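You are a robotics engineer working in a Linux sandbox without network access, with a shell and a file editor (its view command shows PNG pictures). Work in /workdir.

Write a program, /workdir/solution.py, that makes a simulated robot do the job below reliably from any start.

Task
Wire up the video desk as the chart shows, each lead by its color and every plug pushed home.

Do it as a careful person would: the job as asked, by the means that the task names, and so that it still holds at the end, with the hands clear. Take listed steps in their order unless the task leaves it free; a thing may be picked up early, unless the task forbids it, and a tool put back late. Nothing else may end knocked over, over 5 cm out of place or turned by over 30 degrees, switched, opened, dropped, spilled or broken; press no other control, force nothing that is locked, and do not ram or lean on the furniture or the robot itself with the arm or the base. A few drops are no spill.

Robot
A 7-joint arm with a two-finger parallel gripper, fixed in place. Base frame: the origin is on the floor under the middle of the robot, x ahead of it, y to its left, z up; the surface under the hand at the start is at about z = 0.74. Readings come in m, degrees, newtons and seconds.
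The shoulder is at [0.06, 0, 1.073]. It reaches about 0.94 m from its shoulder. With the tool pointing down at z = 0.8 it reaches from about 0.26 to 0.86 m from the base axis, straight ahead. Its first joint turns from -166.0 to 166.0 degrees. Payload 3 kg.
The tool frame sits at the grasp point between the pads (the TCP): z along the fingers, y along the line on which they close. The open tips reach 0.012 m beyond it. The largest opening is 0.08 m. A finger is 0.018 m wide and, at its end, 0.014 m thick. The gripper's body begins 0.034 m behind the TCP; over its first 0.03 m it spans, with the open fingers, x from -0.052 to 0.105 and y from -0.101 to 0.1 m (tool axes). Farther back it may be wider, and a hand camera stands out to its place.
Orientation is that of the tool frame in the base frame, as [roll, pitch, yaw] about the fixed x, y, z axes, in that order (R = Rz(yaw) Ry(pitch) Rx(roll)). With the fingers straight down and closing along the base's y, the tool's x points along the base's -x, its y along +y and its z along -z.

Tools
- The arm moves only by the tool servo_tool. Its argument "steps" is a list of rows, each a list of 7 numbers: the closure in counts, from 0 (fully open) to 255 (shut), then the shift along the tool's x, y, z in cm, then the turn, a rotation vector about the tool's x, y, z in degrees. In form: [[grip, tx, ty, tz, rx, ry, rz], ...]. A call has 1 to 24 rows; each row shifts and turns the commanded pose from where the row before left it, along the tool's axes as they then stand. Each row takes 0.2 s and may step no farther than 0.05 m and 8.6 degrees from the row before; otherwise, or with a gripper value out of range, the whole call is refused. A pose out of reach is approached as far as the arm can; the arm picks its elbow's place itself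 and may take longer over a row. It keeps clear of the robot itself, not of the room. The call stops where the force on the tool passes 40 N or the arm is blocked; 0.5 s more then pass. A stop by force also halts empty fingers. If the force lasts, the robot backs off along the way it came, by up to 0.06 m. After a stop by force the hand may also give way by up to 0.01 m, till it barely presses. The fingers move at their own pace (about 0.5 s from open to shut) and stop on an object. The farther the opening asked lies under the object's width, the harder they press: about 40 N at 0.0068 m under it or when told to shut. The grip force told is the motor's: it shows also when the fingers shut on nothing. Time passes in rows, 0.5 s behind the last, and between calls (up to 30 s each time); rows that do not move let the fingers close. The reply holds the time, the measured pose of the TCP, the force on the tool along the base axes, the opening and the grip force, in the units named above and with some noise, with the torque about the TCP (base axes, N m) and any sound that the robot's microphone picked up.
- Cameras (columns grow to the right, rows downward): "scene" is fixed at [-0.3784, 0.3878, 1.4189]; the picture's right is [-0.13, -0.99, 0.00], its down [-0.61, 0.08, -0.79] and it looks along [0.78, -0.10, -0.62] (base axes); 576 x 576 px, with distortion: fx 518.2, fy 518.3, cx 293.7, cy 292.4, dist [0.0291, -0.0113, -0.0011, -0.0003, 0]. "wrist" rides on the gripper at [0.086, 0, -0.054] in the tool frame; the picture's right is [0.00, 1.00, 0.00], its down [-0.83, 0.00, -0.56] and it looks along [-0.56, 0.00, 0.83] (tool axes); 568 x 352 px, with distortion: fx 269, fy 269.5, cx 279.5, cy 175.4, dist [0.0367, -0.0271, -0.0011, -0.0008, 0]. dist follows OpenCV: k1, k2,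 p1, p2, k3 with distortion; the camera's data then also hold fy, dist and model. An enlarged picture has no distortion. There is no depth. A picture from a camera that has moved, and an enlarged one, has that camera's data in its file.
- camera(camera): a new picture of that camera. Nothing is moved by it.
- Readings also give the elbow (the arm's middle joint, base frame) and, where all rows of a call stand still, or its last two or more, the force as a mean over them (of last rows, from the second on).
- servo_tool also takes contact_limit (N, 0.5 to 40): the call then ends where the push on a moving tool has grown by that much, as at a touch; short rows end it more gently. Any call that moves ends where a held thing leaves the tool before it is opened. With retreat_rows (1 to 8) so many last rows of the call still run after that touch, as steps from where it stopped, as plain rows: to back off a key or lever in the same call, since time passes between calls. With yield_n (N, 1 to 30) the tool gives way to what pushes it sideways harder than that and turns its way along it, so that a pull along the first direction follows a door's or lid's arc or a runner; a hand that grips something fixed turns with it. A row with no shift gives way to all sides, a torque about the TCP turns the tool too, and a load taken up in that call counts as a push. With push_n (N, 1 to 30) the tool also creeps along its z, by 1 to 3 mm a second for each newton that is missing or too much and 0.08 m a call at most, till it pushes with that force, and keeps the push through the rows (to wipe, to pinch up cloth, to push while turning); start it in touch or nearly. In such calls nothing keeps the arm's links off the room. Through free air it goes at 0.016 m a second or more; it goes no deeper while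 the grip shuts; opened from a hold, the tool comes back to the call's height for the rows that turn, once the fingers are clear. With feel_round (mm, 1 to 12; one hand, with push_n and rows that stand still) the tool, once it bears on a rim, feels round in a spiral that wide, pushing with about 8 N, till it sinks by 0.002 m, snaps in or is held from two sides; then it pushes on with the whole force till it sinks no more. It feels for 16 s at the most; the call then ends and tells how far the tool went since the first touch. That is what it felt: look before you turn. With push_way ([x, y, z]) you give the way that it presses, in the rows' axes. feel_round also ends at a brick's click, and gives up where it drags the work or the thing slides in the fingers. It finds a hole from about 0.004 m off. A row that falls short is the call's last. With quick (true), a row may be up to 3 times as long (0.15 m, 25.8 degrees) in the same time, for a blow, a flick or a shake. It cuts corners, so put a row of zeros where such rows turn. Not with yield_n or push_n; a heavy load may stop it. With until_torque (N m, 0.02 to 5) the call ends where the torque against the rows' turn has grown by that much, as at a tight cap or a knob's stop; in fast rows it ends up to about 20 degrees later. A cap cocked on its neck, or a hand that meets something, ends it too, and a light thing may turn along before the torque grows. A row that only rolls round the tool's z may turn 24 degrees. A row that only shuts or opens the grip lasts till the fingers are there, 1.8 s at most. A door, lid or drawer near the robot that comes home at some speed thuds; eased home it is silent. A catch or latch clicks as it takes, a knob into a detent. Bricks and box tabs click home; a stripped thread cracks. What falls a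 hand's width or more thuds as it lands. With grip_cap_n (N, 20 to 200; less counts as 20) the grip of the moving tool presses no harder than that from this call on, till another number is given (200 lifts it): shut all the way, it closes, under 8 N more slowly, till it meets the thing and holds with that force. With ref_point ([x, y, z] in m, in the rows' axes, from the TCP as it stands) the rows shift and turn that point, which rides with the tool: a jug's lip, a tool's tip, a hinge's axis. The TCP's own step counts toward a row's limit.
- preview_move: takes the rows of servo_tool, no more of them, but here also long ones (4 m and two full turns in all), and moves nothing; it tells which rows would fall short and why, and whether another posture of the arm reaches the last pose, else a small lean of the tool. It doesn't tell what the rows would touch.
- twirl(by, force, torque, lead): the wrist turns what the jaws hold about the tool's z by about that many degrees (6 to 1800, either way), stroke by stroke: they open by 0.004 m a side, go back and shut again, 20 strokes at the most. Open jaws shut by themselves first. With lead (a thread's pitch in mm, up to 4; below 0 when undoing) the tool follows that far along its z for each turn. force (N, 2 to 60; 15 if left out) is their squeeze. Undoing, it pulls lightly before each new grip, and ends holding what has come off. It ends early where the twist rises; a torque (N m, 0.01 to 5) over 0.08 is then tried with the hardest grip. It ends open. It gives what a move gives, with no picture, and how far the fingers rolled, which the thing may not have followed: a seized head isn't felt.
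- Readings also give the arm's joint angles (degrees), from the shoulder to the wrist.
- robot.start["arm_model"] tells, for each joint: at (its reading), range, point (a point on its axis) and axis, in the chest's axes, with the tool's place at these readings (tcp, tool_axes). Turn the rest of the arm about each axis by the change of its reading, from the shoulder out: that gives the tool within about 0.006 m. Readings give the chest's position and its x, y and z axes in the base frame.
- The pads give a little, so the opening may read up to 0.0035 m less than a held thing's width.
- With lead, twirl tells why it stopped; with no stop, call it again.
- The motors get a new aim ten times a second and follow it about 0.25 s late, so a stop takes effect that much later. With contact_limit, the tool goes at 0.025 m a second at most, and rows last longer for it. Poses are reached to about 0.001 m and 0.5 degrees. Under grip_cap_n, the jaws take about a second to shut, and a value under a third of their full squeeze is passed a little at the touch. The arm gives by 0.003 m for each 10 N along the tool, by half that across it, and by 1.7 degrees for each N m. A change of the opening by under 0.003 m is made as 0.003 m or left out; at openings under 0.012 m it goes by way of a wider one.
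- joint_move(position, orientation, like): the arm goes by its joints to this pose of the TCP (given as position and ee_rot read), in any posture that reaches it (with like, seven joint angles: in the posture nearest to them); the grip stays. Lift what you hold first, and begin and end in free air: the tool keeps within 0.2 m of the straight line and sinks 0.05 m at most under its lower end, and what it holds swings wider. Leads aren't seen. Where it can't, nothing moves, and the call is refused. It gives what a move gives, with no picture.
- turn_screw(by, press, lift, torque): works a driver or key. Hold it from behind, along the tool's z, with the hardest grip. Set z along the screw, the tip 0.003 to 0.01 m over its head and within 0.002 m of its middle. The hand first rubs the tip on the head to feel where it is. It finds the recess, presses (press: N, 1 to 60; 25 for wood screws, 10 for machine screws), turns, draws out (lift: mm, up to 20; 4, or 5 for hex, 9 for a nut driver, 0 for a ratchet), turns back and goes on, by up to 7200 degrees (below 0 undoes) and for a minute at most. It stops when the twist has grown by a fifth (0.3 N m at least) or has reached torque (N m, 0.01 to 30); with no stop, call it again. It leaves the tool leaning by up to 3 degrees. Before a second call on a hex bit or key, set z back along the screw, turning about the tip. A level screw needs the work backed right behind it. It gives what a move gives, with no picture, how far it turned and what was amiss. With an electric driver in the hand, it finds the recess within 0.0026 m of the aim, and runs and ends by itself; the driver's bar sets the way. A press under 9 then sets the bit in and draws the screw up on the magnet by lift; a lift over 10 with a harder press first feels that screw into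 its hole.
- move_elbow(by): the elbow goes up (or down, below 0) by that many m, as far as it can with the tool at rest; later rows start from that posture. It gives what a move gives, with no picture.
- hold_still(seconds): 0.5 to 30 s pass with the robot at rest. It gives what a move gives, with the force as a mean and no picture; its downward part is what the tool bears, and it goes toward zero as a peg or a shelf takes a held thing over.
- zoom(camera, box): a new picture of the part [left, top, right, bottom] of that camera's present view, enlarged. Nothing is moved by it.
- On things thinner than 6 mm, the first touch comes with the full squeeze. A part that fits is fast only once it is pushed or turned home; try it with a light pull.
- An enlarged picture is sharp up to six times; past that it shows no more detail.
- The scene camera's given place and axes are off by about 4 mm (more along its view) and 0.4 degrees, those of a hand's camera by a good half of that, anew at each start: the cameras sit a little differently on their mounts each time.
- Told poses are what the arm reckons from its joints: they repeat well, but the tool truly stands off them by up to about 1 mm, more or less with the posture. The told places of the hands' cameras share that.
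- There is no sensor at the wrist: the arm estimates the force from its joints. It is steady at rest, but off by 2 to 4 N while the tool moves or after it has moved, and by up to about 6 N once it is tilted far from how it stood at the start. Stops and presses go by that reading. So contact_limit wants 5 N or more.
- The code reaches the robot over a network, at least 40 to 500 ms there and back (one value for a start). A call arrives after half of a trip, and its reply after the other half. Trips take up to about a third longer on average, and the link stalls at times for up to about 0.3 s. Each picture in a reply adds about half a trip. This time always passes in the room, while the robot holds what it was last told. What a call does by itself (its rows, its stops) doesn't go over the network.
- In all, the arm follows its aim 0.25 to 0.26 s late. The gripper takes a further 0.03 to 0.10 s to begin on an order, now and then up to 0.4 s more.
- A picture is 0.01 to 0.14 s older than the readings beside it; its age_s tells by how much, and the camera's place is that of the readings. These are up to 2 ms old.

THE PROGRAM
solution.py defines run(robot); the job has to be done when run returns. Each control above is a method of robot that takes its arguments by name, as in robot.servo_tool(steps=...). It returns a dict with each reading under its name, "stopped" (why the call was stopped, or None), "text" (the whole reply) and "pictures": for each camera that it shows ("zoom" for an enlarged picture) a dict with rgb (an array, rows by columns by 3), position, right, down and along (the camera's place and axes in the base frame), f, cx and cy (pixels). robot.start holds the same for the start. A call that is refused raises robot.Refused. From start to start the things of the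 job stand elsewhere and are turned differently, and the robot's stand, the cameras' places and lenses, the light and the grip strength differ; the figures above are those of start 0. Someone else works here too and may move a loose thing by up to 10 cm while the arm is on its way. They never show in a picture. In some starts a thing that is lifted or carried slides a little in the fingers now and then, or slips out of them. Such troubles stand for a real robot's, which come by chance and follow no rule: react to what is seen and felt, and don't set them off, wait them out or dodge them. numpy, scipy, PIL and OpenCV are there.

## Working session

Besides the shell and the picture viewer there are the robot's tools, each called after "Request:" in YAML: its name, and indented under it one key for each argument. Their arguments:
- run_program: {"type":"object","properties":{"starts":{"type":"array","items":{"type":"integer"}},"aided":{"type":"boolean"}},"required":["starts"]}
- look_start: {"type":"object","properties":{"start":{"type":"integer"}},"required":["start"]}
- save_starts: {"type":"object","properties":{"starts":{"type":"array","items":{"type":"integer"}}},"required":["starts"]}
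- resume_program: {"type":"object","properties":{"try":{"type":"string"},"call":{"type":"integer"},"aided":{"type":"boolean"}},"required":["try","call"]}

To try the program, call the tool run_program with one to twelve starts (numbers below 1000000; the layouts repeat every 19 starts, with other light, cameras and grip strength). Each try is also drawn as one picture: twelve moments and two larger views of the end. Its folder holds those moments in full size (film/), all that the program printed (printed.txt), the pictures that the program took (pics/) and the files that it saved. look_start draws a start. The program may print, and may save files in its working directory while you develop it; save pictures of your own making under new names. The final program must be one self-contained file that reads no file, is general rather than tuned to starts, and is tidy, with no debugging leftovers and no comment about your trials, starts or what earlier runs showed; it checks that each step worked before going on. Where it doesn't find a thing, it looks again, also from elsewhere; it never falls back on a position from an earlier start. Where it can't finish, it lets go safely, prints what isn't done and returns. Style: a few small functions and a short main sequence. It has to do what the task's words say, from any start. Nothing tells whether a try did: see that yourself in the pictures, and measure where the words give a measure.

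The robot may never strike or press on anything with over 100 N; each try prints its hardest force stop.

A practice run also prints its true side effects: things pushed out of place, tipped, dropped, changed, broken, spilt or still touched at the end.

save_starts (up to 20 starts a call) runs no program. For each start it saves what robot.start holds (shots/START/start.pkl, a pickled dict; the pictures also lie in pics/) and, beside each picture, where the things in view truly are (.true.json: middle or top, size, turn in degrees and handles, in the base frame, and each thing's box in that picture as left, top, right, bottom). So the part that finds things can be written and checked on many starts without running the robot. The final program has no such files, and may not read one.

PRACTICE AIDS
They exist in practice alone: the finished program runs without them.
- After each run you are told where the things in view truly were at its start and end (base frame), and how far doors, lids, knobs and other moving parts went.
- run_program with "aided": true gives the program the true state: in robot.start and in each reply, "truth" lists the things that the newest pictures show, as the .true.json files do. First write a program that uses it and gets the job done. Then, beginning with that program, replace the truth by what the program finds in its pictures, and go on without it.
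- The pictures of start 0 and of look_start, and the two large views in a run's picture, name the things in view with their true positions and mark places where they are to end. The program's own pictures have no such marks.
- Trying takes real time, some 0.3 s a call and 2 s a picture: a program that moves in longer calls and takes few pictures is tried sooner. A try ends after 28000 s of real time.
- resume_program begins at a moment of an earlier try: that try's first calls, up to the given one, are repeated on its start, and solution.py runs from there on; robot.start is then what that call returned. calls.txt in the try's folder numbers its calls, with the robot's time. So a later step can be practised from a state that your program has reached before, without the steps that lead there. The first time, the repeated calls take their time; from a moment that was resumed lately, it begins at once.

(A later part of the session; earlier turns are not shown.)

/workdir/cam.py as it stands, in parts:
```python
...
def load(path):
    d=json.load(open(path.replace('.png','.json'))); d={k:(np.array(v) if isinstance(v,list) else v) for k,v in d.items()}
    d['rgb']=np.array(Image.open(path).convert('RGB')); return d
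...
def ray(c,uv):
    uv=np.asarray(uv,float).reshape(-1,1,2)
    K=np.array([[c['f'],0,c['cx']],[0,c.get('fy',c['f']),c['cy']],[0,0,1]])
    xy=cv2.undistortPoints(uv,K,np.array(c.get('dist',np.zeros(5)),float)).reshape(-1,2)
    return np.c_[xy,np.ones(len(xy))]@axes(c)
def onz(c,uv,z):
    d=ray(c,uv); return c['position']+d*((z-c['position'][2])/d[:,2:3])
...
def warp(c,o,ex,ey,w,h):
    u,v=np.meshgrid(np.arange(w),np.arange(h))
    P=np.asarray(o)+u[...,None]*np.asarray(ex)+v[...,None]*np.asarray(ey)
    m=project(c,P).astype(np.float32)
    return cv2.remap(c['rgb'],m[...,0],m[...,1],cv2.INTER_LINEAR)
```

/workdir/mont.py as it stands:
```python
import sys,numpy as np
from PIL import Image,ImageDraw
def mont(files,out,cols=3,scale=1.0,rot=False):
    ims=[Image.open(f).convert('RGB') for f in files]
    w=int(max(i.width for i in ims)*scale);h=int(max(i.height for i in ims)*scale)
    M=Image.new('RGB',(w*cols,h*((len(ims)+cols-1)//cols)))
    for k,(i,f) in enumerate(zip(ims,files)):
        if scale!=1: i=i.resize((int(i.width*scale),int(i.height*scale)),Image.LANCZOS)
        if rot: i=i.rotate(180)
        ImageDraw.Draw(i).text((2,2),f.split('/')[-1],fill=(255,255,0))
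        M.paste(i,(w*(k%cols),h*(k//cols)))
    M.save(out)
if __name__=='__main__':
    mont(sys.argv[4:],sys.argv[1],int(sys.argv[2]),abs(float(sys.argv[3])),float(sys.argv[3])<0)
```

View /workdir/tmp/top.png

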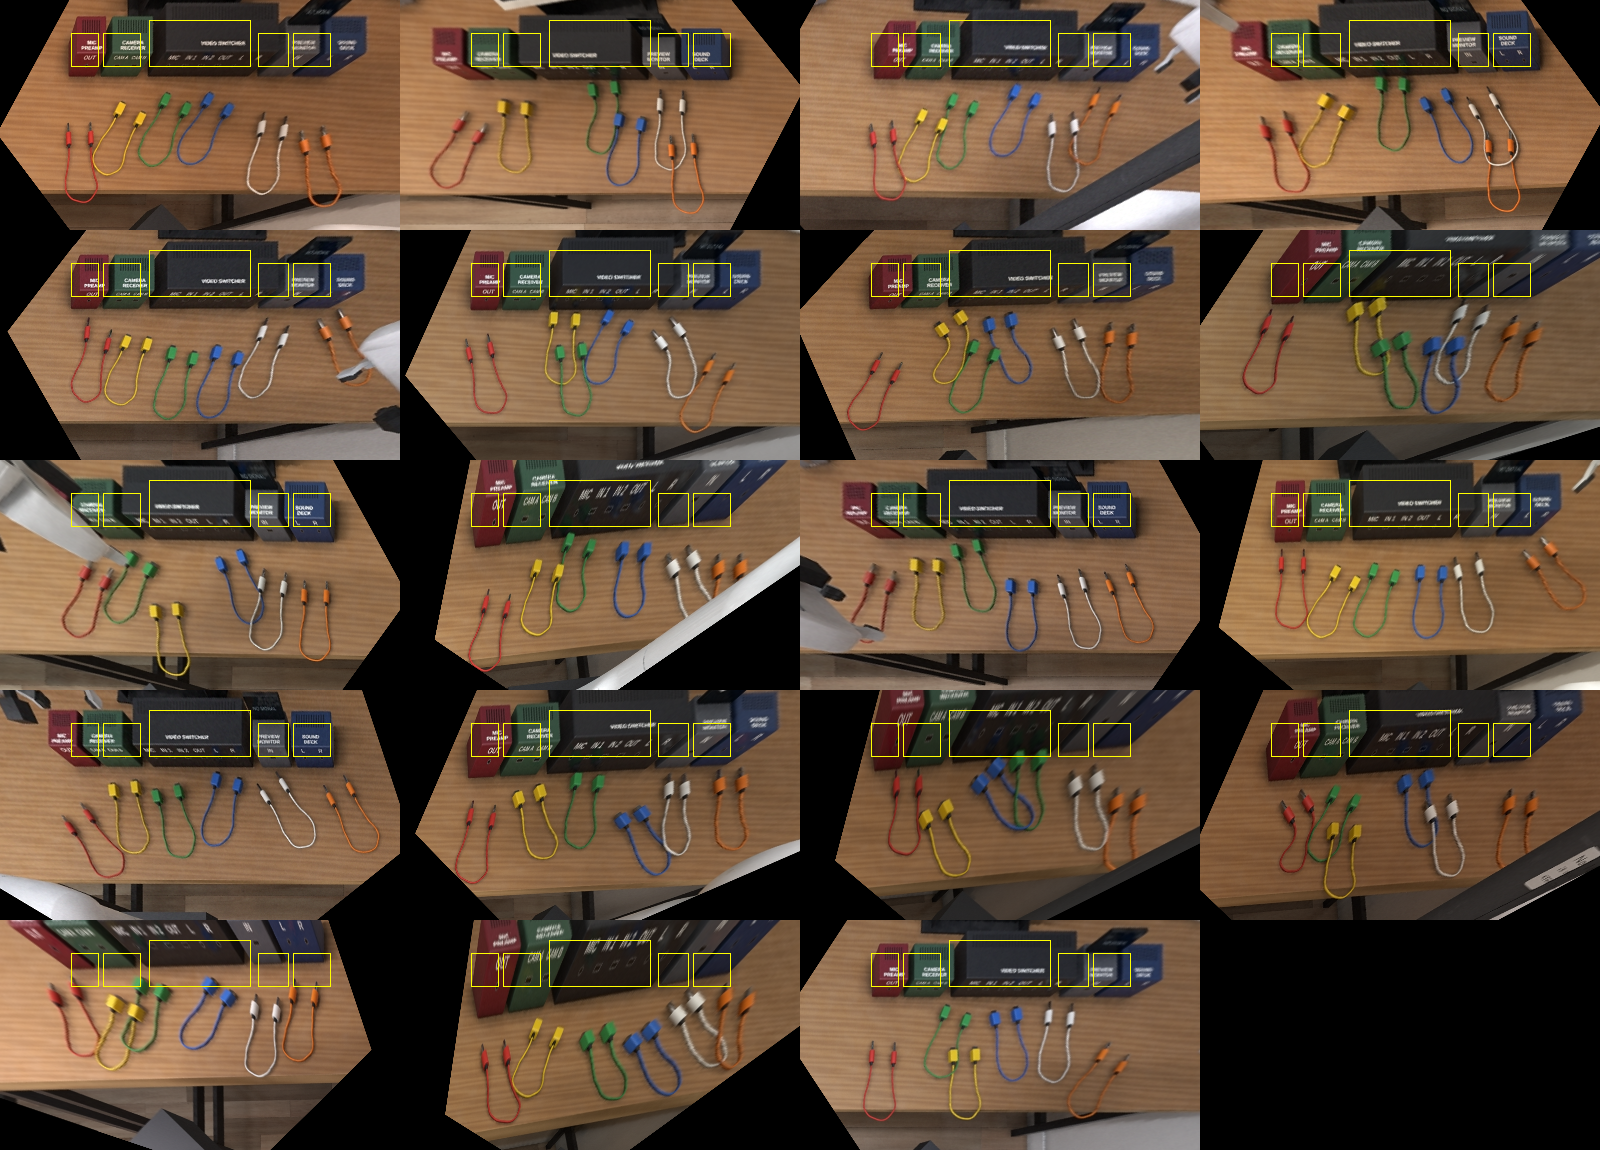

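```bash
cd /workdir; cat > tmp/m2.py <<'EOF'
import sys; sys.path.insert(0,'.')
from cam import *
C={k:load(f'runs/004_start9/pics/{k:03d}_zoom.png') for k in (8,15,22,29,36,43)}
S={8:[0.2226],15:[0.1366,0.0885],22:[-0.0071,-0.0536],29:[-0.1456,-0.1915],36:[-0.3426],43:[-0.4337]}
ims=[]
for k,ys in S.items():
    for y in ys:
        im=warp(C[k],[0.5943,y+0.015,0.7746+0.010],[0,-1e-4,0],[0,0,-1e-4],301,201); ims.append(im)
        g=im.min(-1).astype(float); r=g[97:104].mean(0); c=g[:,147:154].mean(1)
        print(k,y,'w',(150+r[150:].argmax()-r[:150].argmax())/10,'h',(100+c[100:].argmax()-c[:100].argmax())/10)
Image.fromarray(np.vstack([np.hstack(ims[3*r:3*r+3]) for r in range(3)])).save('tmp/a.png')
# plug sizes
c=load('runs/004_start9/pics/057_zoom.png')
P=onz(c,[(274,21),(274,60),(274,200),(274,316),(246,130),(303,130)],0.7475); print('jack',np.linalg.norm(np.diff(P,axis=0),axis=1))
c=load('runs/004_start9/pics/054_zoom.png')
P=onz(c,[(112,165),(163,165),(363,165),(417,165)],0.7475); print('video',np.linalg.norm(np.diff(P,axis=0),axis=1))
c=load('runs/004_start9/pics/061_zoom.png')
P=onz(c,[(55,165),(224,165),(424,165),(479,165)],0.7475); print('jack',np.linalg.norm(np.diff(P,axis=0),axis=1))
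# chart, screen, depths
s=load('runs/004_start9/pics/000_scene.png'); w=load('runs/003_start9/pics/002_wrist.png'); z=load('runs/003_start9/pics/007_zoom.png')
print('sw back',onz(w,[(330,267),(75,293)],0.812),'rec back',onz(w,[(358,239),(472,230)],0.808))
def onx(c,uv,x):
    d=ray(c,uv); return c['position']+d*((x-c['position'][0])/d[:,0:1])
print('screen',onx(z,[(455,62),(557,44),(455,155)],0.666))
EOF
python3 tmp/m2.py; python3 - <<'EOF'
import sys; sys.path.insert(0,'/workdir')
from cam import *
from mont import mont
import os; os.chdir('/workdir')
mont(['shots/12/pics/000_scene.png','shots/12/pics/000_wrist.png','shots/1/pics/000_scene.png','shots/1/pics/000_wrist.png'],'tmp/b.png',2)
EOF
```

```text
8 0.2226 w 8.3 h 8.1
15 0.1366 w 16.1 h 6.4
15 0.0885 w 15.9 h 6.2
22 -0.0071 w 8.4 h 8.2
22 -0.0536 w 16.2 h 6.5
29 -0.1456 w 15.8 h 6.2
29 -0.1915 w 8.1 h 8.1
36 -0.3426 w 15.9 h 6.5
43 -0.4337 w 8.3 h 8.3
jack [0.00990868 0.03560098 0.02953519 0.04787339 0.01449754]
video [0.00894928 0.03518212 0.00952298]
jack [0.02953661 0.03501191 0.00963919]
sw back [[ 0.72351219  0.02594437  0.812     ]
 [ 0.7197115  -0.27928867  0.812     ]] rec back [[0.68829556 0.05792103 0.808     ]
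 [0.69393957 0.17034615 0.808     ]]
screen [[ 0.666      -0.30185075  0.86220753]
 [ 0.666      -0.39572205  0.85951981]
 [ 0.666      -0.30373486  0.80185842]]
```

View /workdir/tmp/a.png

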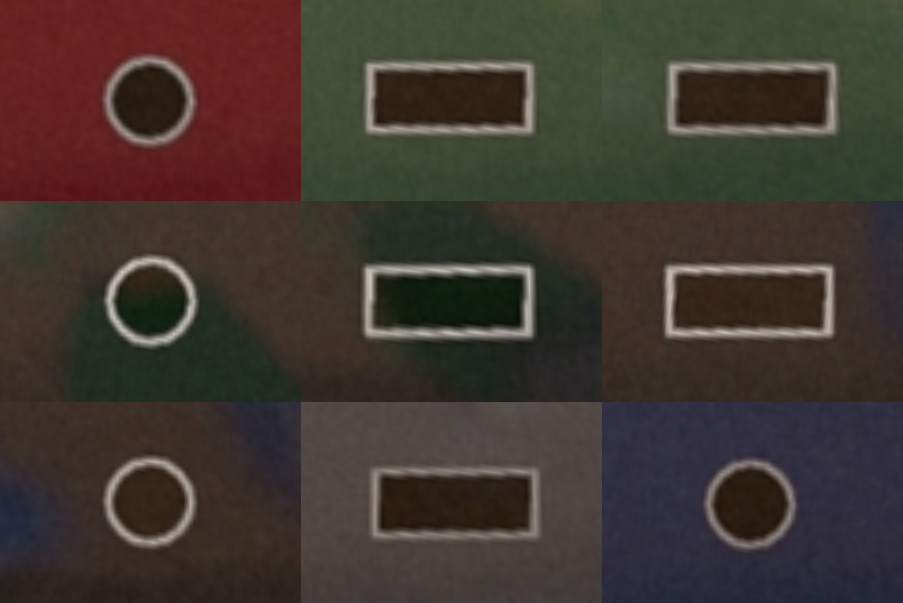

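```bash
cd /workdir; mkdir -p src; cat > src/a_base.py <<'EOF'
"""Wires up the video desk: finds the row of devices, then plugs in both ends of each lead.

Lengths are in metres and angles in degrees. Places are in the desk frame: its origin is on the
table under the middle of the switcher's front, x runs into the devices, y to the left, z up.
A plug's frame is in the middle of its body, with x towards its tip.
"""
from collections import namedtuple
from itertools import product

import cv2
import numpy as np
from scipy.optimize import least_squares
from scipy.spatial.transform import Rotation

Kind = namedtuple("Kind", "name width height nose")
JACK = Kind("jack", 0.0147, 0.0147, 0.030)
VIDEO = Kind("video", 0.021, 0.015, 0.009)
BODY, BOOT = 0.035, 0.009  # lengths of a plug's body and of the black sleeve behind it

Socket = namedtuple("Socket", "name y kind colour")
CHART = [
    Socket("mic preamp OUT", 0.345, JACK, "red"), Socket("switcher MIC", 0.115, JACK, "red"),
    Socket("receiver CAM A", 0.259, VIDEO, "yellow"), Socket("switcher IN 1", 0.069, VIDEO, "yellow"),
    Socket("receiver CAM B", 0.211, VIDEO, "green"), Socket("switcher IN 2", 0.023, VIDEO, "green"),
    Socket("switcher OUT", -0.023, VIDEO, "blue"), Socket("monitor IN", -0.220, VIDEO, "blue"),
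    Socket("switcher L", -0.069, JACK, "white"), Socket("sound deck L", -0.311, JACK, "white"),
    Socket("switcher R", -0.115, JACK, "orange"), Socket("sound deck R", -0.359, JACK, "orange"),
]
SOCKET_Z = 0.0355

Device = namedtuple("Device", "paint y width depth height")
DEVICES = [
    Device("maroon", 0.345, 0.08, 0.09, 0.070), Device("green", 0.235, 0.11, 0.09, 0.070),
    Device("black", 0.0, 0.30, 0.12, 0.075), Device("grey", -0.220, 0.09, 0.09, 0.070),
    Device("navy", -0.335, 0.11, 0.09, 0.070),
]
TABLE_Z = 0.74
WRIST_CAMERA = np.array([0.086, 0.0, -0.054])  # in the tool frame
WRIST_SIGHT = np.array([-0.562, 0.0, 0.827])


class Trouble(Exception):
    """A step did not work out."""


# ---------------------------------------------------------------- geometry

def frame(place=(0, 0, 0), yaw=0.0, pitch=0.0, roll=0.0):
    pose = np.eye(4)
    pose[:3, :3] = Rotation.from_euler("xyz", [roll, pitch, yaw], degrees=True).as_matrix()
    pose[:3, 3] = place
    return pose


def nudge(step):
    """The frame for a shift (first three numbers) and a rotation vector (last three)."""
    pose = frame(step[:3])
    pose[:3, :3] = Rotation.from_rotvec(step[3:], degrees=True).as_matrix()
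    return pose


def apply(pose, points):
    return np.asarray(points, float) @ pose[:3, :3].T + pose[:3, 3]


def inv(pose):
    return np.linalg.inv(pose)


def angles(pose):
    """Roll, pitch and yaw of a frame."""
    return Rotation.from_matrix(pose[:3, :3]).as_euler("xyz", degrees=True)


def hand_at(place, yaw=0.0, tilt=0.0):
    """The tool pointing down, its camera looking along yaw, its fingers tilted that way."""
    return frame(place, yaw, 180 - tilt)


def hand_looking_at(target, distance, yaw=0.0, tilt=0.0):
    return hand_at(target, yaw, tilt) @ frame(-WRIST_CAMERA - distance * WRIST_SIGHT)


class View:
    """A picture and the pose of its camera."""

    def __init__(self, picture, before=np.eye(4), mount=np.eye(4)):
        told = frame(picture["position"])
        told[:3, :3] = Rotation.from_matrix(
            np.column_stack([picture[axis] for axis in ("right", "down", "along")])).as_matrix()
        self.pose = before @ told @ mount
        self.rgb = np.ascontiguousarray(picture["rgb"])
        self.focal = np.array([picture["f"], picture.get("fy", picture["f"])])
        self.centre = np.array([picture["cx"], picture["cy"]])
        self.radial = picture.get("dist", (0.0, 0.0))[:2]

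    def project(self, points):
        seen = apply(inv(self.pose), points)
        flat = seen[..., :2] / np.maximum(seen[..., 2:], 1e-4)
        r2 = np.minimum((flat ** 2).sum(-1, keepdims=True), 2.0)
        return flat * (1 + self.radial[0] * r2 + self.radial[1] * r2 ** 2) * self.focal + self.centre

    def sample(self, points, image=None):
        """Values of the picture, or of an image of its size, at a grid of points in space."""
        pixels = self.project(points).astype(np.float32)
        return cv2.remap(self.rgb if image is None else image, pixels, None, cv2.INTER_LINEAR)


# ---------------------------------------------------------------- the arm

class Arm:
    """The robot, moved and read in the desk frame."""

    def __init__(self, robot):
        self.robot, self.reading = robot, robot.start
        self.desk = frame([0, 0, TABLE_Z])  # in the base frame
        self.mount = np.eye(4)  # how the wrist camera sits off its told pose
        self.closure = 0.0

    @property
    def pose(self):
        return inv(self.desk) @ frame(self.reading["position"], *self.reading["ee_rot"][::-1])

    def rows(self, steps, **limits):
        """Runs tool steps; tells whether they all ran. Sounds are kept in self.heard."""
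        self.heard = ""
        for first in range(0, len(steps), 24):
            rows = [[self.closure, *map(float, step)] for step in steps[first:first + 24]]
            self.reading = self.robot.servo_tool(steps=rows, **limits)
            self.heard += "".join(l for l in self.reading["text"].splitlines() if l.startswith("heard"))
            if self.reading["stopped"]:
                return False
        return True

    def line(self, goal, stride=0.035, **limits):
        """Goes straight to the pose; tells whether nothing stopped it."""
        now = self.pose
        shift = goal[:3, 3] - now[:3, 3]
        turn = Rotation.from_matrix(now[:3, :3].T @ goal[:3, :3]).as_rotvec(degrees=True)
        count = int(max(np.linalg.norm(shift) / stride, np.linalg.norm(turn) / 7)) + 1
        steps = [[*(100 * shift / count) @ (now @ nudge([0, 0, 0, *turn * i / count]))[:3, :3], *turn / count]
                 for i in range(count)]
        return self.rows(steps + [np.zeros(6)], **limits)

    def go(self, goal, within=0.004, **options):
        """Goes to the pose through free air, correcting till it is that near."""
        for _ in range(3):
            if not self.line(goal, **options):
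                raise Trouble("the arm was stopped: " + self.reading["stopped"])
            miss = np.linalg.norm(self.pose[:3, 3] - goal[:3, 3])
            if miss < within:
                return
        if miss > 0.004:
            raise Trouble("the arm does not get there")

    def open(self, width):
        self.closure = 255 * (1 - width / 0.08)
        self.rows([np.zeros(6)])

    def look(self, points=None):
        """A wrist picture, enlarged to the given points if there are any."""
        if points is None:
            return View(self.robot.camera(camera="wrist")["pictures"]["wrist"], inv(self.desk), self.mount)
        start = self.robot.start
        whole = View(start["pictures"]["wrist"])
        whole.pose = self.pose @ inv(frame(start["position"], *start["ee_rot"][::-1])) @ whole.pose
        pixels, size = whole.project(points), np.array(whole.rgb.shape[1::-1])
        span = size * np.clip(np.max(np.ptp(pixels, axis=0) / size), 1 / 6, 1)
        corner = np.clip((pixels.min(0) + pixels.max(0) - span) / 2, 0, size - span)
        reply = self.robot.zoom(camera="wrist", box=[int(v) for v in (*corner, *(corner + span))])
        return View(reply["pictures"]["zoom"], inv(self.desk), self.mount)

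    def look_from_scene(self):
        return View(self.robot.camera(camera="scene")["pictures"]["scene"], inv(self.desk))


EOF
cat > src/b_row.py <<'EOF'
# ---------------------------------------------------------------- finding the devices

def paints(rgb):
    """Masks of the devices' paints and of the wooden table."""
    level = np.log(cv2.GaussianBlur(rgb, (0, 0), 1).astype(np.float32) + 8)
    red, blue = level[..., 0] - level[..., 1], level[..., 2] - level[..., 1]
    light = np.exp(level.max(-1))
    plain = (abs(red) < 0.3) & (abs(blue) < 0.25)
    return {"maroon": (red > 0.65) & (blue > -0.1), "green": (red < -0.1) & (blue < -0.1),
            "navy": (blue > 0.25) & (red < 0.05), "black": plain & (light < 80),
            "grey": plain & (light > 40) & (light < 150),
            "wood": (red > 0.15) & (red < 0.65) & (blue < -0.2) & (light > 55)}


def row_marks():
    """Points on and beside the devices, by the paint that shows there."""
    marks = {"wood": [(0.01, side * 0.405, 0) for side in (-1, 1)]}
    for device in DEVICES:
        ys = device.y + np.linspace(-1, 1, 3) * (device.width / 2 - 0.008)
        marks[device.paint] = [(x, y, z) for y in ys for x, z in (
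            (0, 0.008), (0.005, device.height), (device.depth - 0.03, device.height))]
        marks["wood"] += [(-0.01, y, 0) for y in ys]
    return marks


def row_likeness(views, poses):
    """For each pose (x, y, yaw) of the row, the share of its marks that the views bear out."""
    cos, sin = np.cos(np.radians(poses[:, 2:])), np.sin(np.radians(poses[:, 2:]))
    score = np.zeros(len(poses))
    for view in views:
        masks = paints(view.rgb)
        for paint, points in row_marks().items():
            x, y, z = np.array(points).T
            mask = cv2.GaussianBlur(masks[paint].astype(np.float32), (0, 0), 1.5)
            spots = np.stack([poses[:, :1] + cos * x - sin * y, poses[:, 1:2] + sin * x + cos * y,
                              z + 0 * cos], -1)
            seen = [view.sample(part, mask) for part in np.array_split(spots, len(spots) // 30000 + 1)]
            score += np.vstack(seen).mean(1) * (0.1 if paint in ("black", "grey") else 0.2)
    return score / len(views)


def fit_row(views, poses):
    """The likeliest pose of the row near any of the given ones, and its likeness."""
    around = np.array(list(product((-1, 0, 1), repeat=3))) * [0.01, 0.01, 1.5]
    for scale in (1, 1, 0.5, 0.5, 0.25, 0.25):
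        best = poses[np.argsort(-row_likeness(views, poses))[:30]]
        poses = np.unique((best[:, None] + scale * around).reshape(-1, 3), axis=0)
    score = row_likeness(views, poses)
    x, y, yaw = poses[score.argmax()]
    return frame([x, y, 0], yaw), score.max()


def find_row(arm):
    """Sets the desk frame to about a centimetre, from the scene picture and then from the front."""
    reach, bearing, skew = np.array(list(product(
        np.arange(0.45, 0.95, 0.025), np.arange(-150, 150, 2.0), np.arange(-40, 41, 4.0)))).T
    anywhere = np.column_stack([reach * np.cos(np.radians(bearing)), reach * np.sin(np.radians(bearing)),
                                bearing + skew])
    nearby = np.array(list(product(np.arange(-0.12, 0.13, 0.015), np.arange(-0.12, 0.13, 0.015),
                                   np.arange(-15, 16, 2.5))))
    for swing in (0, 35, -70, 70):
        arm.desk = frame([0, 0, TABLE_Z])
        if swing:
            arm.go(frame(yaw=swing) @ arm.pose)
        arm.desk = arm.desk @ fit_row([arm.look_from_scene()], anywhere)[0]
        arm.go(hand_at([-0.25, 0, 0.30], tilt=5))
        pose, likeness = fit_row([arm.look()], nearby)
        if likeness > 0.6:
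            arm.desk = arm.desk @ pose
            return
    raise Trouble("the devices were not found")


FACE_STEP = 0.00025  # size of a pixel in a straightened picture of the devices' fronts


def rim_pattern(kind):
    """The bright rim round a socket's mouth, as in a straightened picture."""
    y, z = np.meshgrid(np.arange(-42, 43) * FACE_STEP, np.arange(-26, 27) * FACE_STEP)
    off = np.hypot(y, z) - 0.0041 if kind is JACK else np.maximum(abs(y) - 0.00795, abs(z) - 0.00315)
    return np.exp(-(off / 0.0006) ** 2).astype(np.float32)


def find_rim(view, socket, slack):
    """Where the socket's mouth shows on the devices' front plane, if it does."""
    pattern = rim_pattern(socket.kind)
    rows, columns = (np.arange(-(n // 2) - int(slack / FACE_STEP), n // 2 + int(slack / FACE_STEP) + 1)
                     for n in pattern.shape)
    y, z = np.meshgrid(socket.y + columns * FACE_STEP, SOCKET_Z + rows * FACE_STEP)
    face = view.sample(np.dstack([0 * y, y, z])).min(-1).astype(np.float32)
    lines = cv2.morphologyEx(face, cv2.MORPH_TOPHAT, np.ones((9, 9)))
    _, likeness, _, (column, row) = cv2.minMaxLoc(cv2.matchTemplate(lines, pattern, cv2.TM_CCOEFF_NORMED))
    spot = row + pattern.shape[0] // 2, column + pattern.shape[1] // 2
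    return np.array([0, y[spot], z[spot]]) if likeness > 0.6 else None


def calibrate(arm, views, slack):
    """Corrects the desk frame and the camera's mount so that the sockets show where they belong."""
    sights = [(view, socket, find_rim(view, socket, slack)) for view in views for socket in CHART]
    sights = [(view.pose, apply(inv(view.pose), spot), socket) for view, socket, spot in sights
              if spot is not None]
    if len(sights) < 3:
        raise Trouble("the sockets were not found")

    def misses(q):
        row, mount = frame(q[:3], q[3]), nudge(q[4:])
        places = [apply(inv(camera @ mount) @ row, [0, socket.y, SOCKET_Z]) for camera, _, socket in sights]
        return np.array([(seen / seen[2] * place[2] - place)[:2] / 0.0003
                         for (_, seen, _), place in zip(sights, places)])

    spread = np.array([0.05, 0.05, 0.001, 10] + [0.002] * 3 + [0.25] * 3)
    q = least_squares(lambda q: np.append(misses(q), q / spread), np.zeros(10), x_scale=spread, loss="soft_l1").x
    row, mount = frame(q[:3], q[3]), nudge(q[4:])
    arm.desk, arm.mount = arm.desk @ row, arm.mount @ mount
    for view in views:
        view.pose = inv(row) @ view.pose @ mount
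    debug("calib", len(sights), np.round(q * ([1000] * 3 + [1] + [1000] * 3 + [1] * 3), 2), np.round(np.percentile(np.hypot(*misses(q).T) * 0.3, [50, 90, 100]), 2))
    return {socket for (_, _, socket), miss in zip(sights, misses(q)) if np.hypot(*miss) < 5}


def survey(arm):
    """Finds the row, then measures its sockets from several sides."""
    for _ in range(3):
        find_row(arm)
        views = []
        for y, yaw, tilt in ((0.28, 25, 0), (0.28, -30, 25), (0.07, 35, 25), (0.07, -35, 0),
                             (-0.08, 30, 0), (-0.08, -35, 25), (-0.29, 30, 25), (-0.29, -25, 0)):
            arm.go(hand_looking_at([0, y, SOCKET_Z], 0.22, yaw, tilt))
            views.append(arm.look([[0, y + side * 0.11, SOCKET_Z] for side in (-1, 1)]))
        calibrate(arm, views, 0.018)
        if len(calibrate(arm, views, 0.004)) >= len(CHART) - 2:
            return
    raise Trouble("the sockets were not found")


EOF
cat > src/dev.py <<'EOF'


# ---- development wrapper
import pickle as _pk, time as _tm
_LOG = []
_TXT = open("debug.txt", "w")
_ST = {"n": 0, "t": 0}
def debug(*a):
    print(f"[{_ST['n']} {_ST['t']}]", *a, file=_TXT, flush=True)
class _Spy:
    def __init__(s, robot):
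        s._r = robot; s.start = robot.start; s.Refused = robot.Refused
        _LOG.append(("start", {}, {k: v for k, v in robot.start.items() if k != "pictures"}))
    def __getattr__(s, name):
        def call(**kw):
            r = getattr(s._r, name)(**kw)
            _ST["n"] += 1; _ST["t"] = r.get("t", _ST["t"])
            _LOG.append((name, kw, {k: v for k, v in r.items() if k != "pictures"}, {k: {a: b for a, b in p.items() if a != "rgb"} for k, p in r.get("pictures", {}).items()}))
            return r
        return call
_run = run
def run(robot):
    np.set_printoptions(suppress=True, linewidth=200)
    try:
        _run(_Spy(robot))
    finally:
        _pk.dump(_LOG, open("log.pkl", "wb"))
EOF
cat > tmp/main1.py <<'EOF'
def run(robot):
    arm = Arm(robot)
    survey(arm)
    debug("desk", np.round(arm.desk[:3,3],4), np.round(angles(arm.desk)[2],2))
    _pk.dump((arm.desk, arm.mount), open("cal.pkl","wb"))
    for y in (-0.3, 0, 0.3):
        arm.go(hand_at([-0.16, y, 0.22], tilt=-15))
        arm.look([[0.0,y-0.17,0],[0.0,y+0.17,0],[-0.33,y-0.17,0],[-0.33,y+0.17,0]])
EOF
cat src/a_base.py src/b_row.py tmp/main1.py src/dev.py > solution.py
cat > tmp/row2.py <<'EOF'
import pickle,time
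exec(open('src/a_base.py').read()+open('src/b_row.py').read())
reach, bearing, skew = np.array(list(product(np.arange(0.45, 0.95, 0.025), np.arange(-150, 150, 2.0), np.arange(-40, 41, 4.0)))).T
anywhere = np.column_stack([reach * np.cos(np.radians(bearing)), reach * np.sin(np.radians(bearing)),bearing + skew])
for i in range(19):
    d=pickle.load(open(f'shots/{i}/start.pkl','rb')); t=time.time()
    p,s=fit_row([View(d['pictures']['scene'],frame([0,0,-0.74]))],anywhere); print(i,np.round([*p[:2,3],angles(p)[2],s,time.time()-t],3))
EOF
python3 tmp/row2.py
```

```text
0 [ 0.505  0.409 44.125  0.736  0.476]
1 [ 0.696 -0.11   0.5    0.658  0.396]
2 [ 0.52   0.429 43.75   0.76   0.429]
3 [ 0.51   0.423 45.25   0.688  0.452]
4 [ 0.651  0.412 44.625  0.801  0.464]
5 [ 0.649  0.41  44.875  0.833  0.485]
6 [ 0.545  0.436 44.375  0.744  0.449]
7 [ 0.517  0.416 44.75   0.811  0.503]
8 [ 0.579  0.414 44.5    0.585  0.456]
9 [ 0.579 -0.115 -0.625  0.775  0.442]
10 [ 0.645  0.398 45.75   0.681  0.447]
11 [ 0.433  0.544 44.75   0.787  0.434]
12 [ 0.603 -0.121 -0.625  0.824  0.444]
13 [  0.349  -0.506 -44.75    0.874   0.449]
14 [ 0.541  0.382 45.     0.766  0.454]
15 [ 0.6    0.377 44.625  0.78   0.458]
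16 [ 0.549  0.43  44.375  0.716  0.46 ]
17 [ 0.602  0.367 45.125  0.761  0.47 ]
18 [ 0.61   0.378 44.125  0.79   0.472]
```

Request:
run_program:
  starts: [4,14,15]
  aided: true

```text
start 4: the program ran to its end; ended at 43 s after 25 calls; force stops 0; side effects: none; picture: runs/007_start4/film.png
truly, at the start (base frame, m): red lead middle [0.267, 0.498, 0.743]; red jack plug middle [0.362, 0.598, 0.747], turned -51.0 degrees; red jack plug middle [0.381, 0.53, 0.747], turned -59.0 degrees; yellow lead middle [0.333, 0.416, 0.743]; yellow video plug middle [0.414, 0.492, 0.747], turned -67.0 degrees; yellow video plug middle [0.453, 0.442, 0.747], turned -63.0 degrees; green lead middle [0.405, 0.286, 0.743]; green video plug middle [0.486, 0.372, 0.747], turned -60.0 degrees; green video plug middle [0.519, 0.315, 0.747], turned -60.0 degrees; blue lead middle [0.498, 0.196, 0.743]; blue video plug middle [0.582, 0.279, 0.747], turned -61.0 degrees; blue video plug middle [0.613, 0.222, 0.747], turned -61.0 degrees; white lead middle [0.631, 0.148, 0.743]; white jack plug middle [0.73, 0.23, 0.747], turned -65.0 degrees; white jack plug middle [0.757, 0.17, 0.747], turned -65.0 degrees; orange lead middle [0.85, -0.027, 0.743]
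truly, at the end (base frame, m): red lead middle [0.267, 0.498, 0.743]; red jack plug middle [0.362, 0.598, 0.747], turned -51.0 degrees; red jack plug middle [0.381, 0.53, 0.747], turned -59.0 degrees; yellow lead middle [0.333, 0.416, 0.743]; yellow video plug middle [0.414, 0.492, 0.747], turned -67.0 degrees; yellow video plug middle [0.453, 0.442, 0.747], turned -63.0 degrees; green lead middle [0.405, 0.286, 0.743]; green video plug middle [0.486, 0.372, 0.747], turned -60.0 degrees; green video plug middle [0.519, 0.315, 0.747], turned -60.0 degrees; blue lead middle [0.498, 0.196, 0.743]; blue video plug middle [0.582, 0.279, 0.747], turned -61.0 degrees; blue video plug middle [0.613, 0.222, 0.747], turned -61.0 degrees; white lead middle [0.631, 0.148, 0.743]; white jack plug middle [0.73, 0.23, 0.747], turned -65.0 degrees; white jack plug middle [0.757, 0.17, 0.747], turned -65.0 degrees; orange lead middle [0.85, -0.027, 0.743]

start 14: the program ran to its end; ended at 36 s after 25 calls; force stops 0; side effects: none; picture: runs/007_start14/film.png
truly, at the start (base frame, m): red lead middle [0.193, 0.464, 0.743]; red jack plug middle [0.268, 0.565, 0.747], turned -48.0 degrees; red jack plug middle [0.312, 0.516, 0.747], turned -48.0 degrees; yellow lead middle [0.226, 0.316, 0.743]; yellow video plug middle [0.244, 0.433, 0.747], turned -25.0 degrees; yellow video plug middle [0.304, 0.405, 0.747], turned -25.0 degrees; green lead middle [0.484, 0.227, 0.744]; green video plug middle [0.542, 0.331, 0.748], turned -44.0 degrees; green video plug middle [0.587, 0.283, 0.747], turned -46.0 degrees; blue lead middle [0.443, 0.258, 0.744]; blue video plug middle [0.425, 0.374, 0.747], turned -8.0 degrees; blue video plug middle [0.491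, 0.366, 0.747], turned -7.0 degrees; white lead middle [0.557, 0.04, 0.743]; white jack plug middle [0.603, 0.16, 0.747], turned -36.0 degrees; white jack plug middle [0.656, 0.121, 0.747], turned -36.0 degrees; orange lead middle [0.566, -0.07, 0.743]
truly, at the end (base frame, m): red lead middle [0.193, 0.464, 0.743]; red jack plug middle [0.268, 0.565, 0.747], turned -48.0 degrees; red jack plug middle [0.312, 0.516, 0.747], turned -48.0 degrees; yellow lead middle [0.226, 0.316, 0.743]; yellow video plug middle [0.244, 0.433, 0.747], turned -25.0 degrees; yellow video plug middle [0.304, 0.405, 0.747], turned -25.0 degrees; green lead middle [0.484, 0.227, 0.744]; green video plug middle [0.542, 0.331, 0.748], turned -44.0 degrees; green video plug middle [0.587, 0.283, 0.747], turned -46.0 degrees; blue lead middle [0.443, 0.258, 0.744]; blue video plug middle [0.425, 0.374, 0.747], turned -8.0 degrees; blue video plug middle [0.491, 0.366, 0.747], turned -7.0 degrees; white lead middle [0.557, 0.04, 0.743]; white jack plug middle [0.603, 0.16, 0.747], turned -36.0 degrees; white jack plug middle [0.656, 0.121, 0.747], turned -36.0 degrees; orange lead middle [0.566, -0.07, 0.743]

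start 15: the program ran to its end; ended at 41 s after 25 calls; force stops 0; side effects: none; picture: runs/007_start15/film.png
truly, at the start (base frame, m): red lead middle [0.244, 0.447, 0.743]; red jack plug middle [0.295, 0.538, 0.747], turned -19.0 degrees; red jack plug middle [0.357, 0.516, 0.747], turned -19.0 degrees; yellow lead middle [0.266, 0.303, 0.744]; yellow video plug middle [0.338, 0.398, 0.748], turned -54.0 degrees; yellow video plug middle [0.376, 0.343, 0.747], turned -53.0 degrees; green lead middle [0.323, 0.402, 0.743]; green video plug middle [0.421, 0.468, 0.747], turned -72.0 degrees; green video plug middle [0.441, 0.405, 0.747], turned -72.0 degrees; blue lead middle [0.541, 0.217, 0.743]; blue video plug middle [0.584, 0.327, 0.747], turned -37.0 degrees; blue video plug middle [0.636, 0.287, 0.747], turned -37.0 degrees; white lead middle [0.522, 0.099, 0.744]; white jack plug middle [0.57, 0.218, 0.748], turned -37.0 degrees; white jack plug middle [0.623, 0.178, 0.747], turned -37.0 degrees; orange lead middle [0.662, -0.044, 0.743]
truly, at the end (base frame, m): red lead middle [0.244, 0.447, 0.743]; red jack plug middle [0.295, 0.538, 0.747], turned -19.0 degrees; red jack plug middle [0.357, 0.516, 0.747], turned -19.0 degrees; yellow lead middle [0.266, 0.303, 0.744]; yellow video plug middle [0.338, 0.398, 0.748], turned -54.0 degrees; yellow video plug middle [0.376, 0.343, 0.747], turned -53.0 degrees; green lead middle [0.323, 0.402, 0.743]; green video plug middle [0.421, 0.468, 0.747], turned -72.0 degrees; green video plug middle [0.441, 0.405, 0.747], turned -72.0 degrees; blue lead middle [0.541, 0.217, 0.743]; blue video plug middle [0.584, 0.327, 0.747], turned -37.0 degrees; blue video plug middle [0.636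, 0.287, 0.747], turned -37.0 degrees; white lead middle [0.522, 0.099, 0.744]; white jack plug middle [0.57, 0.218, 0.748], turned -37.0 degrees; white jack plug middle [0.623, 0.178, 0.747], turned -37.0 degrees; orange lead middle [0.662, -0.044, 0.743]
```

```bash
cd /workdir; ls runs; for d in runs/00[7-9]*; do ls $d; cat $d/debug.txt; done
```

```text
002_start9
003_start9
004_start9
005_start9
006_start9
007_start14
007_start15
007_start4
cal.pkl
calls.txt
debug.txt
film
film.png
log.pkl
pics
printed.txt
solution.py
[19 28.5] calib 28 [-2.95 -6.26  0.7  -0.23 -1.88  2.71  3.16 -0.11 -0.23  0.29] [0.17 0.54 0.85]
[19 28.5] calib 28 [-0.03  0.01  0.11  0.01  0.65  0.07  0.16  0.01 -0.17 -0.04] [0.14 0.32 0.44]
[19 28.5] desk [0.5399 0.3717 0.7408] 45.03
cal.pkl
calls.txt
debug.txt
film
film.png
log.pkl
pics
printed.txt
solution.py
[19 31.4] calib 26 [-7.28 -0.8   0.49  0.29 -2.02  0.03  0.82  0.01  0.11 -0.2 ] [0.18 0.51 0.82]
[19 31.4] calib 27 [-0.08  0.04 -0.11 -0.   -0.27 -0.04  0.34  0.03  0.08  0.02] [0.17 0.58 0.84]
[19 31.4] desk [0.6128 0.3709 0.7404] 44.91
cal.pkl
calls.txt
debug.txt
film
film.png
log.pkl
pics
printed.txt
solution.py
[19 32.3] calib 27 [-5.55  1.78  0.66  0.01  0.31 -0.77 -1.57 -0.17 -0.02  0.06] [0.2  0.3  0.38]
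[19 32.3] calib 27 [-0.01  0.04  0.16  0.01 -0.06 -0.    0.17 -0.02  0.02  0.01] [0.17 0.29 0.41]
[19 32.3] desk [0.647  0.407  0.7408] 45.02
```

```bash
cd /workdir; cat > devtools.py <<'EOF'
import pickle,glob,json,os,sys
from PIL import Image
import numpy as np, cv2
def source(upto='z'):
    return ''.join(open(f).read() for f in sorted(glob.glob('src/[a-z]_*.py')) if os.path.basename(f)[0]<=upto)
def debug(*a): print(*a)
def picture(run,n):
    f=[x for x in glob.glob(f'{run}/pics/{n:03d}_*.png')][0]
    d=json.load(open(f[:-4]+'.json')); d['rgb']=np.array(Image.open(f).convert('RGB')); return d
def numbers(run): return sorted(int(os.path.basename(f).split('_')[0]) for f in glob.glob(f'{run}/pics/*.png'))
def grid(ims,cols,out='tmp/a.png'):
    h=max(i.shape[0] for i in ims);w=max(i.shape[1] for i in ims)
    M=np.zeros((h*((len(ims)+cols-1)//cols),w*cols,3),np.uint8)
    for k,i in enumerate(ims):
        if i.ndim==2: i=np.dstack([i]*3)
        M[h*(k//cols):h*(k//cols)+i.shape[0],w*(k%cols):w*(k%cols)+i.shape[1]]=i
    Image.fromarray(M).save(out)
EOF
python3 - <<'EOF'
from devtools import *
exec(source('b'))
ims=[]
for run in sorted(glob.glob('runs/007*')):
    desk,mount=pickle.load(open(run+'/cal.pkl','rb'))
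    for n in numbers(run)[-3:]:
        ims.append(picture(run,n)['rgb'][::-1,::-1])
grid(ims,3)
EOF
```

```text
(no output)
```

View /workdir/tmp/a.png

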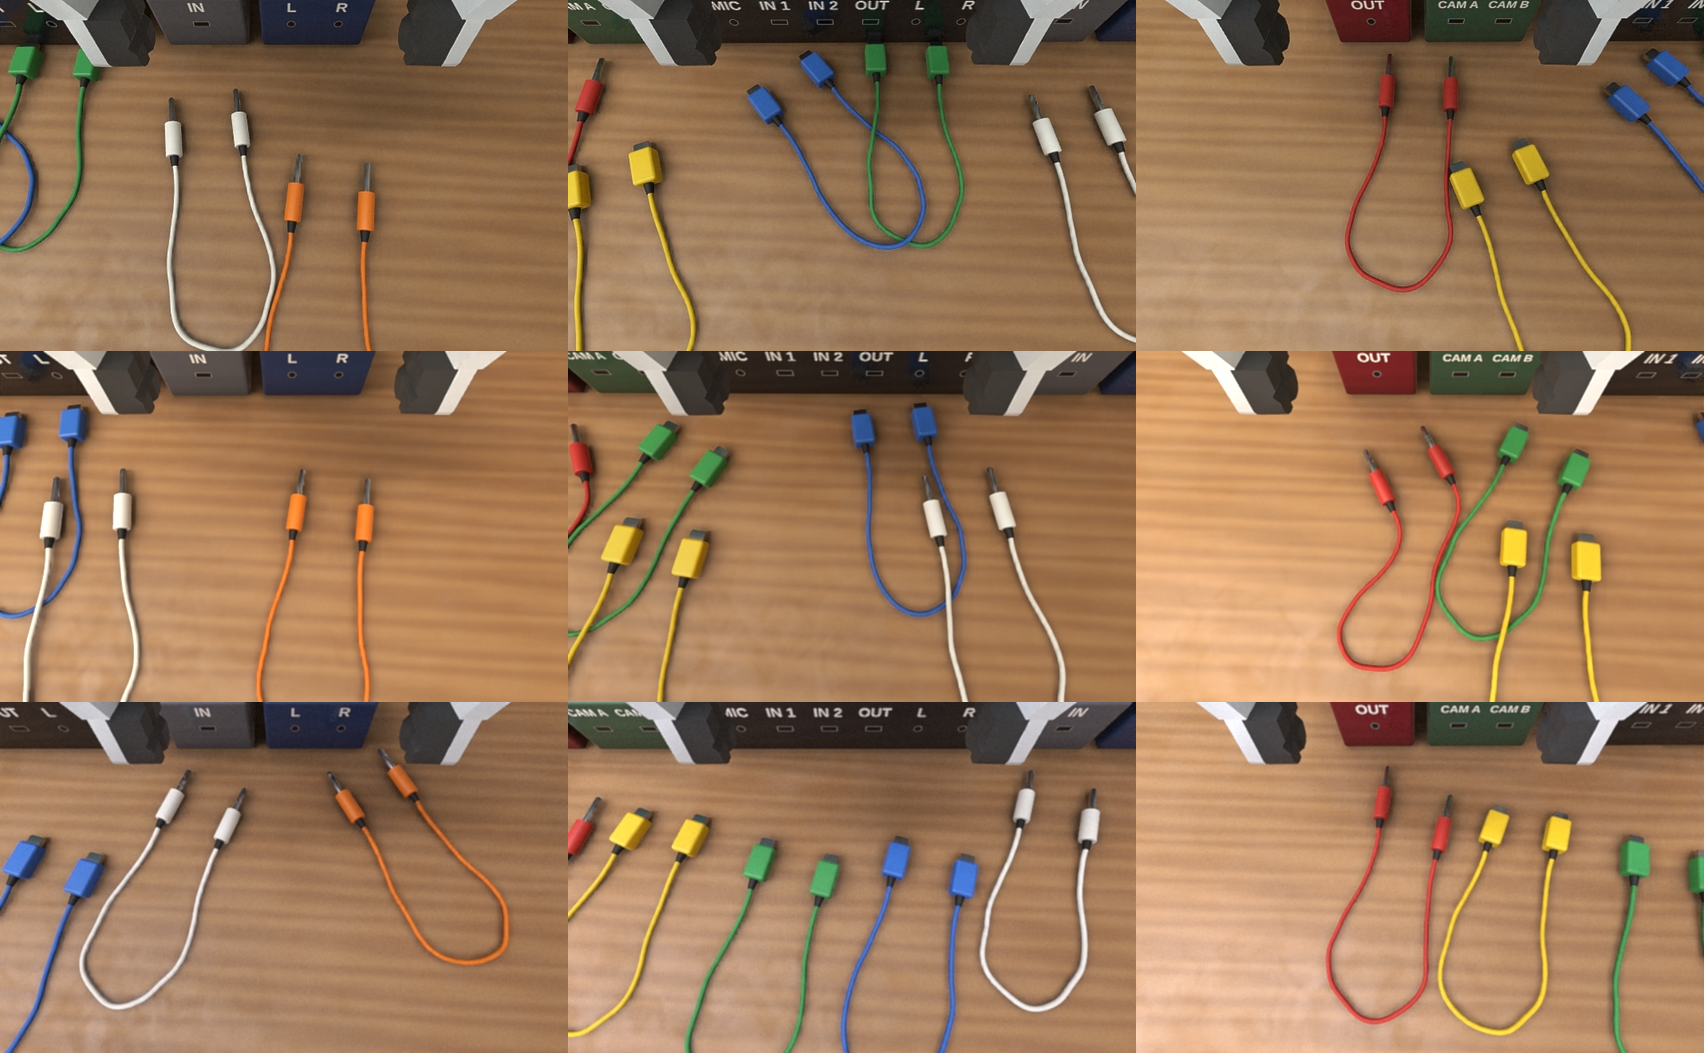

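```bash
cd /workdir; python3 - <<'EOF'
from devtools import *
exec(source('b'))
ims=[]
for run in sorted(glob.glob('runs/007*')):
    desk,mount=pickle.load(open(run+'/cal.pkl','rb'))
    log=pickle.load(open(run+'/log.pkl','rb'))
    M=np.full((500,600,3),128,np.uint8)
    for a in np.arange(-1.5,1.6,0.5):
        cv2.line(M,(int(300+a*180),0),(int(300+a*180),500),(100,100,100)); cv2.line(M,(0,int(330-a*150)),(600,int(330-a*150)),(100,100,100))
    for n,ent in zip(numbers(run)[-3:],[e for e in log if e[0]=='zoom'][-3:]):
        v=View(picture(run,n),inv(desk),mount)
        rgb=cv2.GaussianBlur(v.rgb,(0,0),0.8)[:280]
        L=np.log(rgb.astype(np.float32)+10); a=L[...,0]-L[...,1]; b=L[...,2]-L[...,1]
        a0,b0=np.median(a),np.median(b); l0=np.median(L[...,1])
        M[np.clip(330-(b-b0)*150,0,499).astype(int),np.clip(300+(a-a0)*180,0,599).astype(int)]=rgb
        print(run[-7:],'wood',np.round([a0,b0,np.exp(l0)],2),end=' ')
        for t in ent[2]['truth']:
            if 'plug' in t['name']:
                u=v.project(apply(inv(desk),t['centre']))
                if 0<u[0]<567 and 0<u[1]<279:
                    i=int(u[1]),int(u[0]); print(t['name'][:2],np.round([a[i]-a0,b[i]-b0,L[i][1]-l0],2),end=' ')
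        print()
    ims.append(M)
grid(ims,3)
EOF
```

```text
start14 wood [  0.26  -0.32 121.  ] wh [-0.25  0.26  0.53] wh [-0.24  0.26  0.53] 
start14 wood [  0.25  -0.31 123.  ] re [ 0.87  0.14 -0.92] ye [-0.11 -0.72  0.55] ye [-0.1  -0.79  0.54] bl [-0.77  0.84 -0.18] wh [-0.24  0.26  0.59] wh [-0.23  0.27  0.54] 
start14 wood [  0.25  -0.32 127.  ] re [ 0.84  0.2  -0.91] re [ 0.83  0.18 -0.89] ye [-0.08 -0.91  0.34] ye [-0.08 -0.98  0.31] bl [-0.71  0.85 -0.3 ] 
start15 wood [  0.3   -0.37 143.  ] bl [-0.79  0.83 -0.01] bl [-0.8   0.85 -0.06] wh [-0.26  0.28  0.55] wh [-0.28  0.28  0.59] 
start15 wood [  0.29  -0.36 127.  ] re [ 0.84  0.17 -0.69] ye [-0.15 -0.58  0.55] ye [-0.14 -0.53  0.53] gr [-0.92 -0.22  0.24] gr [-0.94 -0.24  0.22] bl [-0.81  0.87 -0.31] bl [-0.8   0.87 -0.37] wh [-0.26  0.29  0.64] wh [-0.25  0.29  0.63] 
start15 wood [  0.29  -0.37 158.  ] re [ 0.66  0.25 -0.48] re [ 0.62  0.25 -0.56] ye [-0.14 -0.94  0.37] ye [-0.13 -0.9   0.36] gr [-0.98 -0.27  0.  ] gr [-0.96 -0.25  0.1 ] 
_start4 wood [  0.26  -0.27 135.  ] bl [-0.62  0.75 -0.03] bl [-0.65  0.76  0.03] wh [-0.23  0.26  0.44] wh [-0.23  0.25  0.45] 
_start4 wood [  0.25  -0.26 140.  ] re [ 0.79  0.19 -0.69] ye [-0.12 -0.71  0.51] ye [-0.1  -0.81  0.47] gr [-0.89 -0.19  0.27] gr [-0.87 -0.19  0.28] bl [-0.75  0.81 -0.08] bl [-0.72  0.8  -0.04] wh [-0.23  0.25  0.48] wh [-0.22  0.26  0.49] 
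_start4 wood [  0.25  -0.27 159.  ] re [ 0.85  0.2  -0.94] re [ 0.79  0.21 -0.75] ye [-0.08 -0.99  0.34] ye [-0.11 -0.99  0.38] gr [-0.95 -0.24  0.15] 
```

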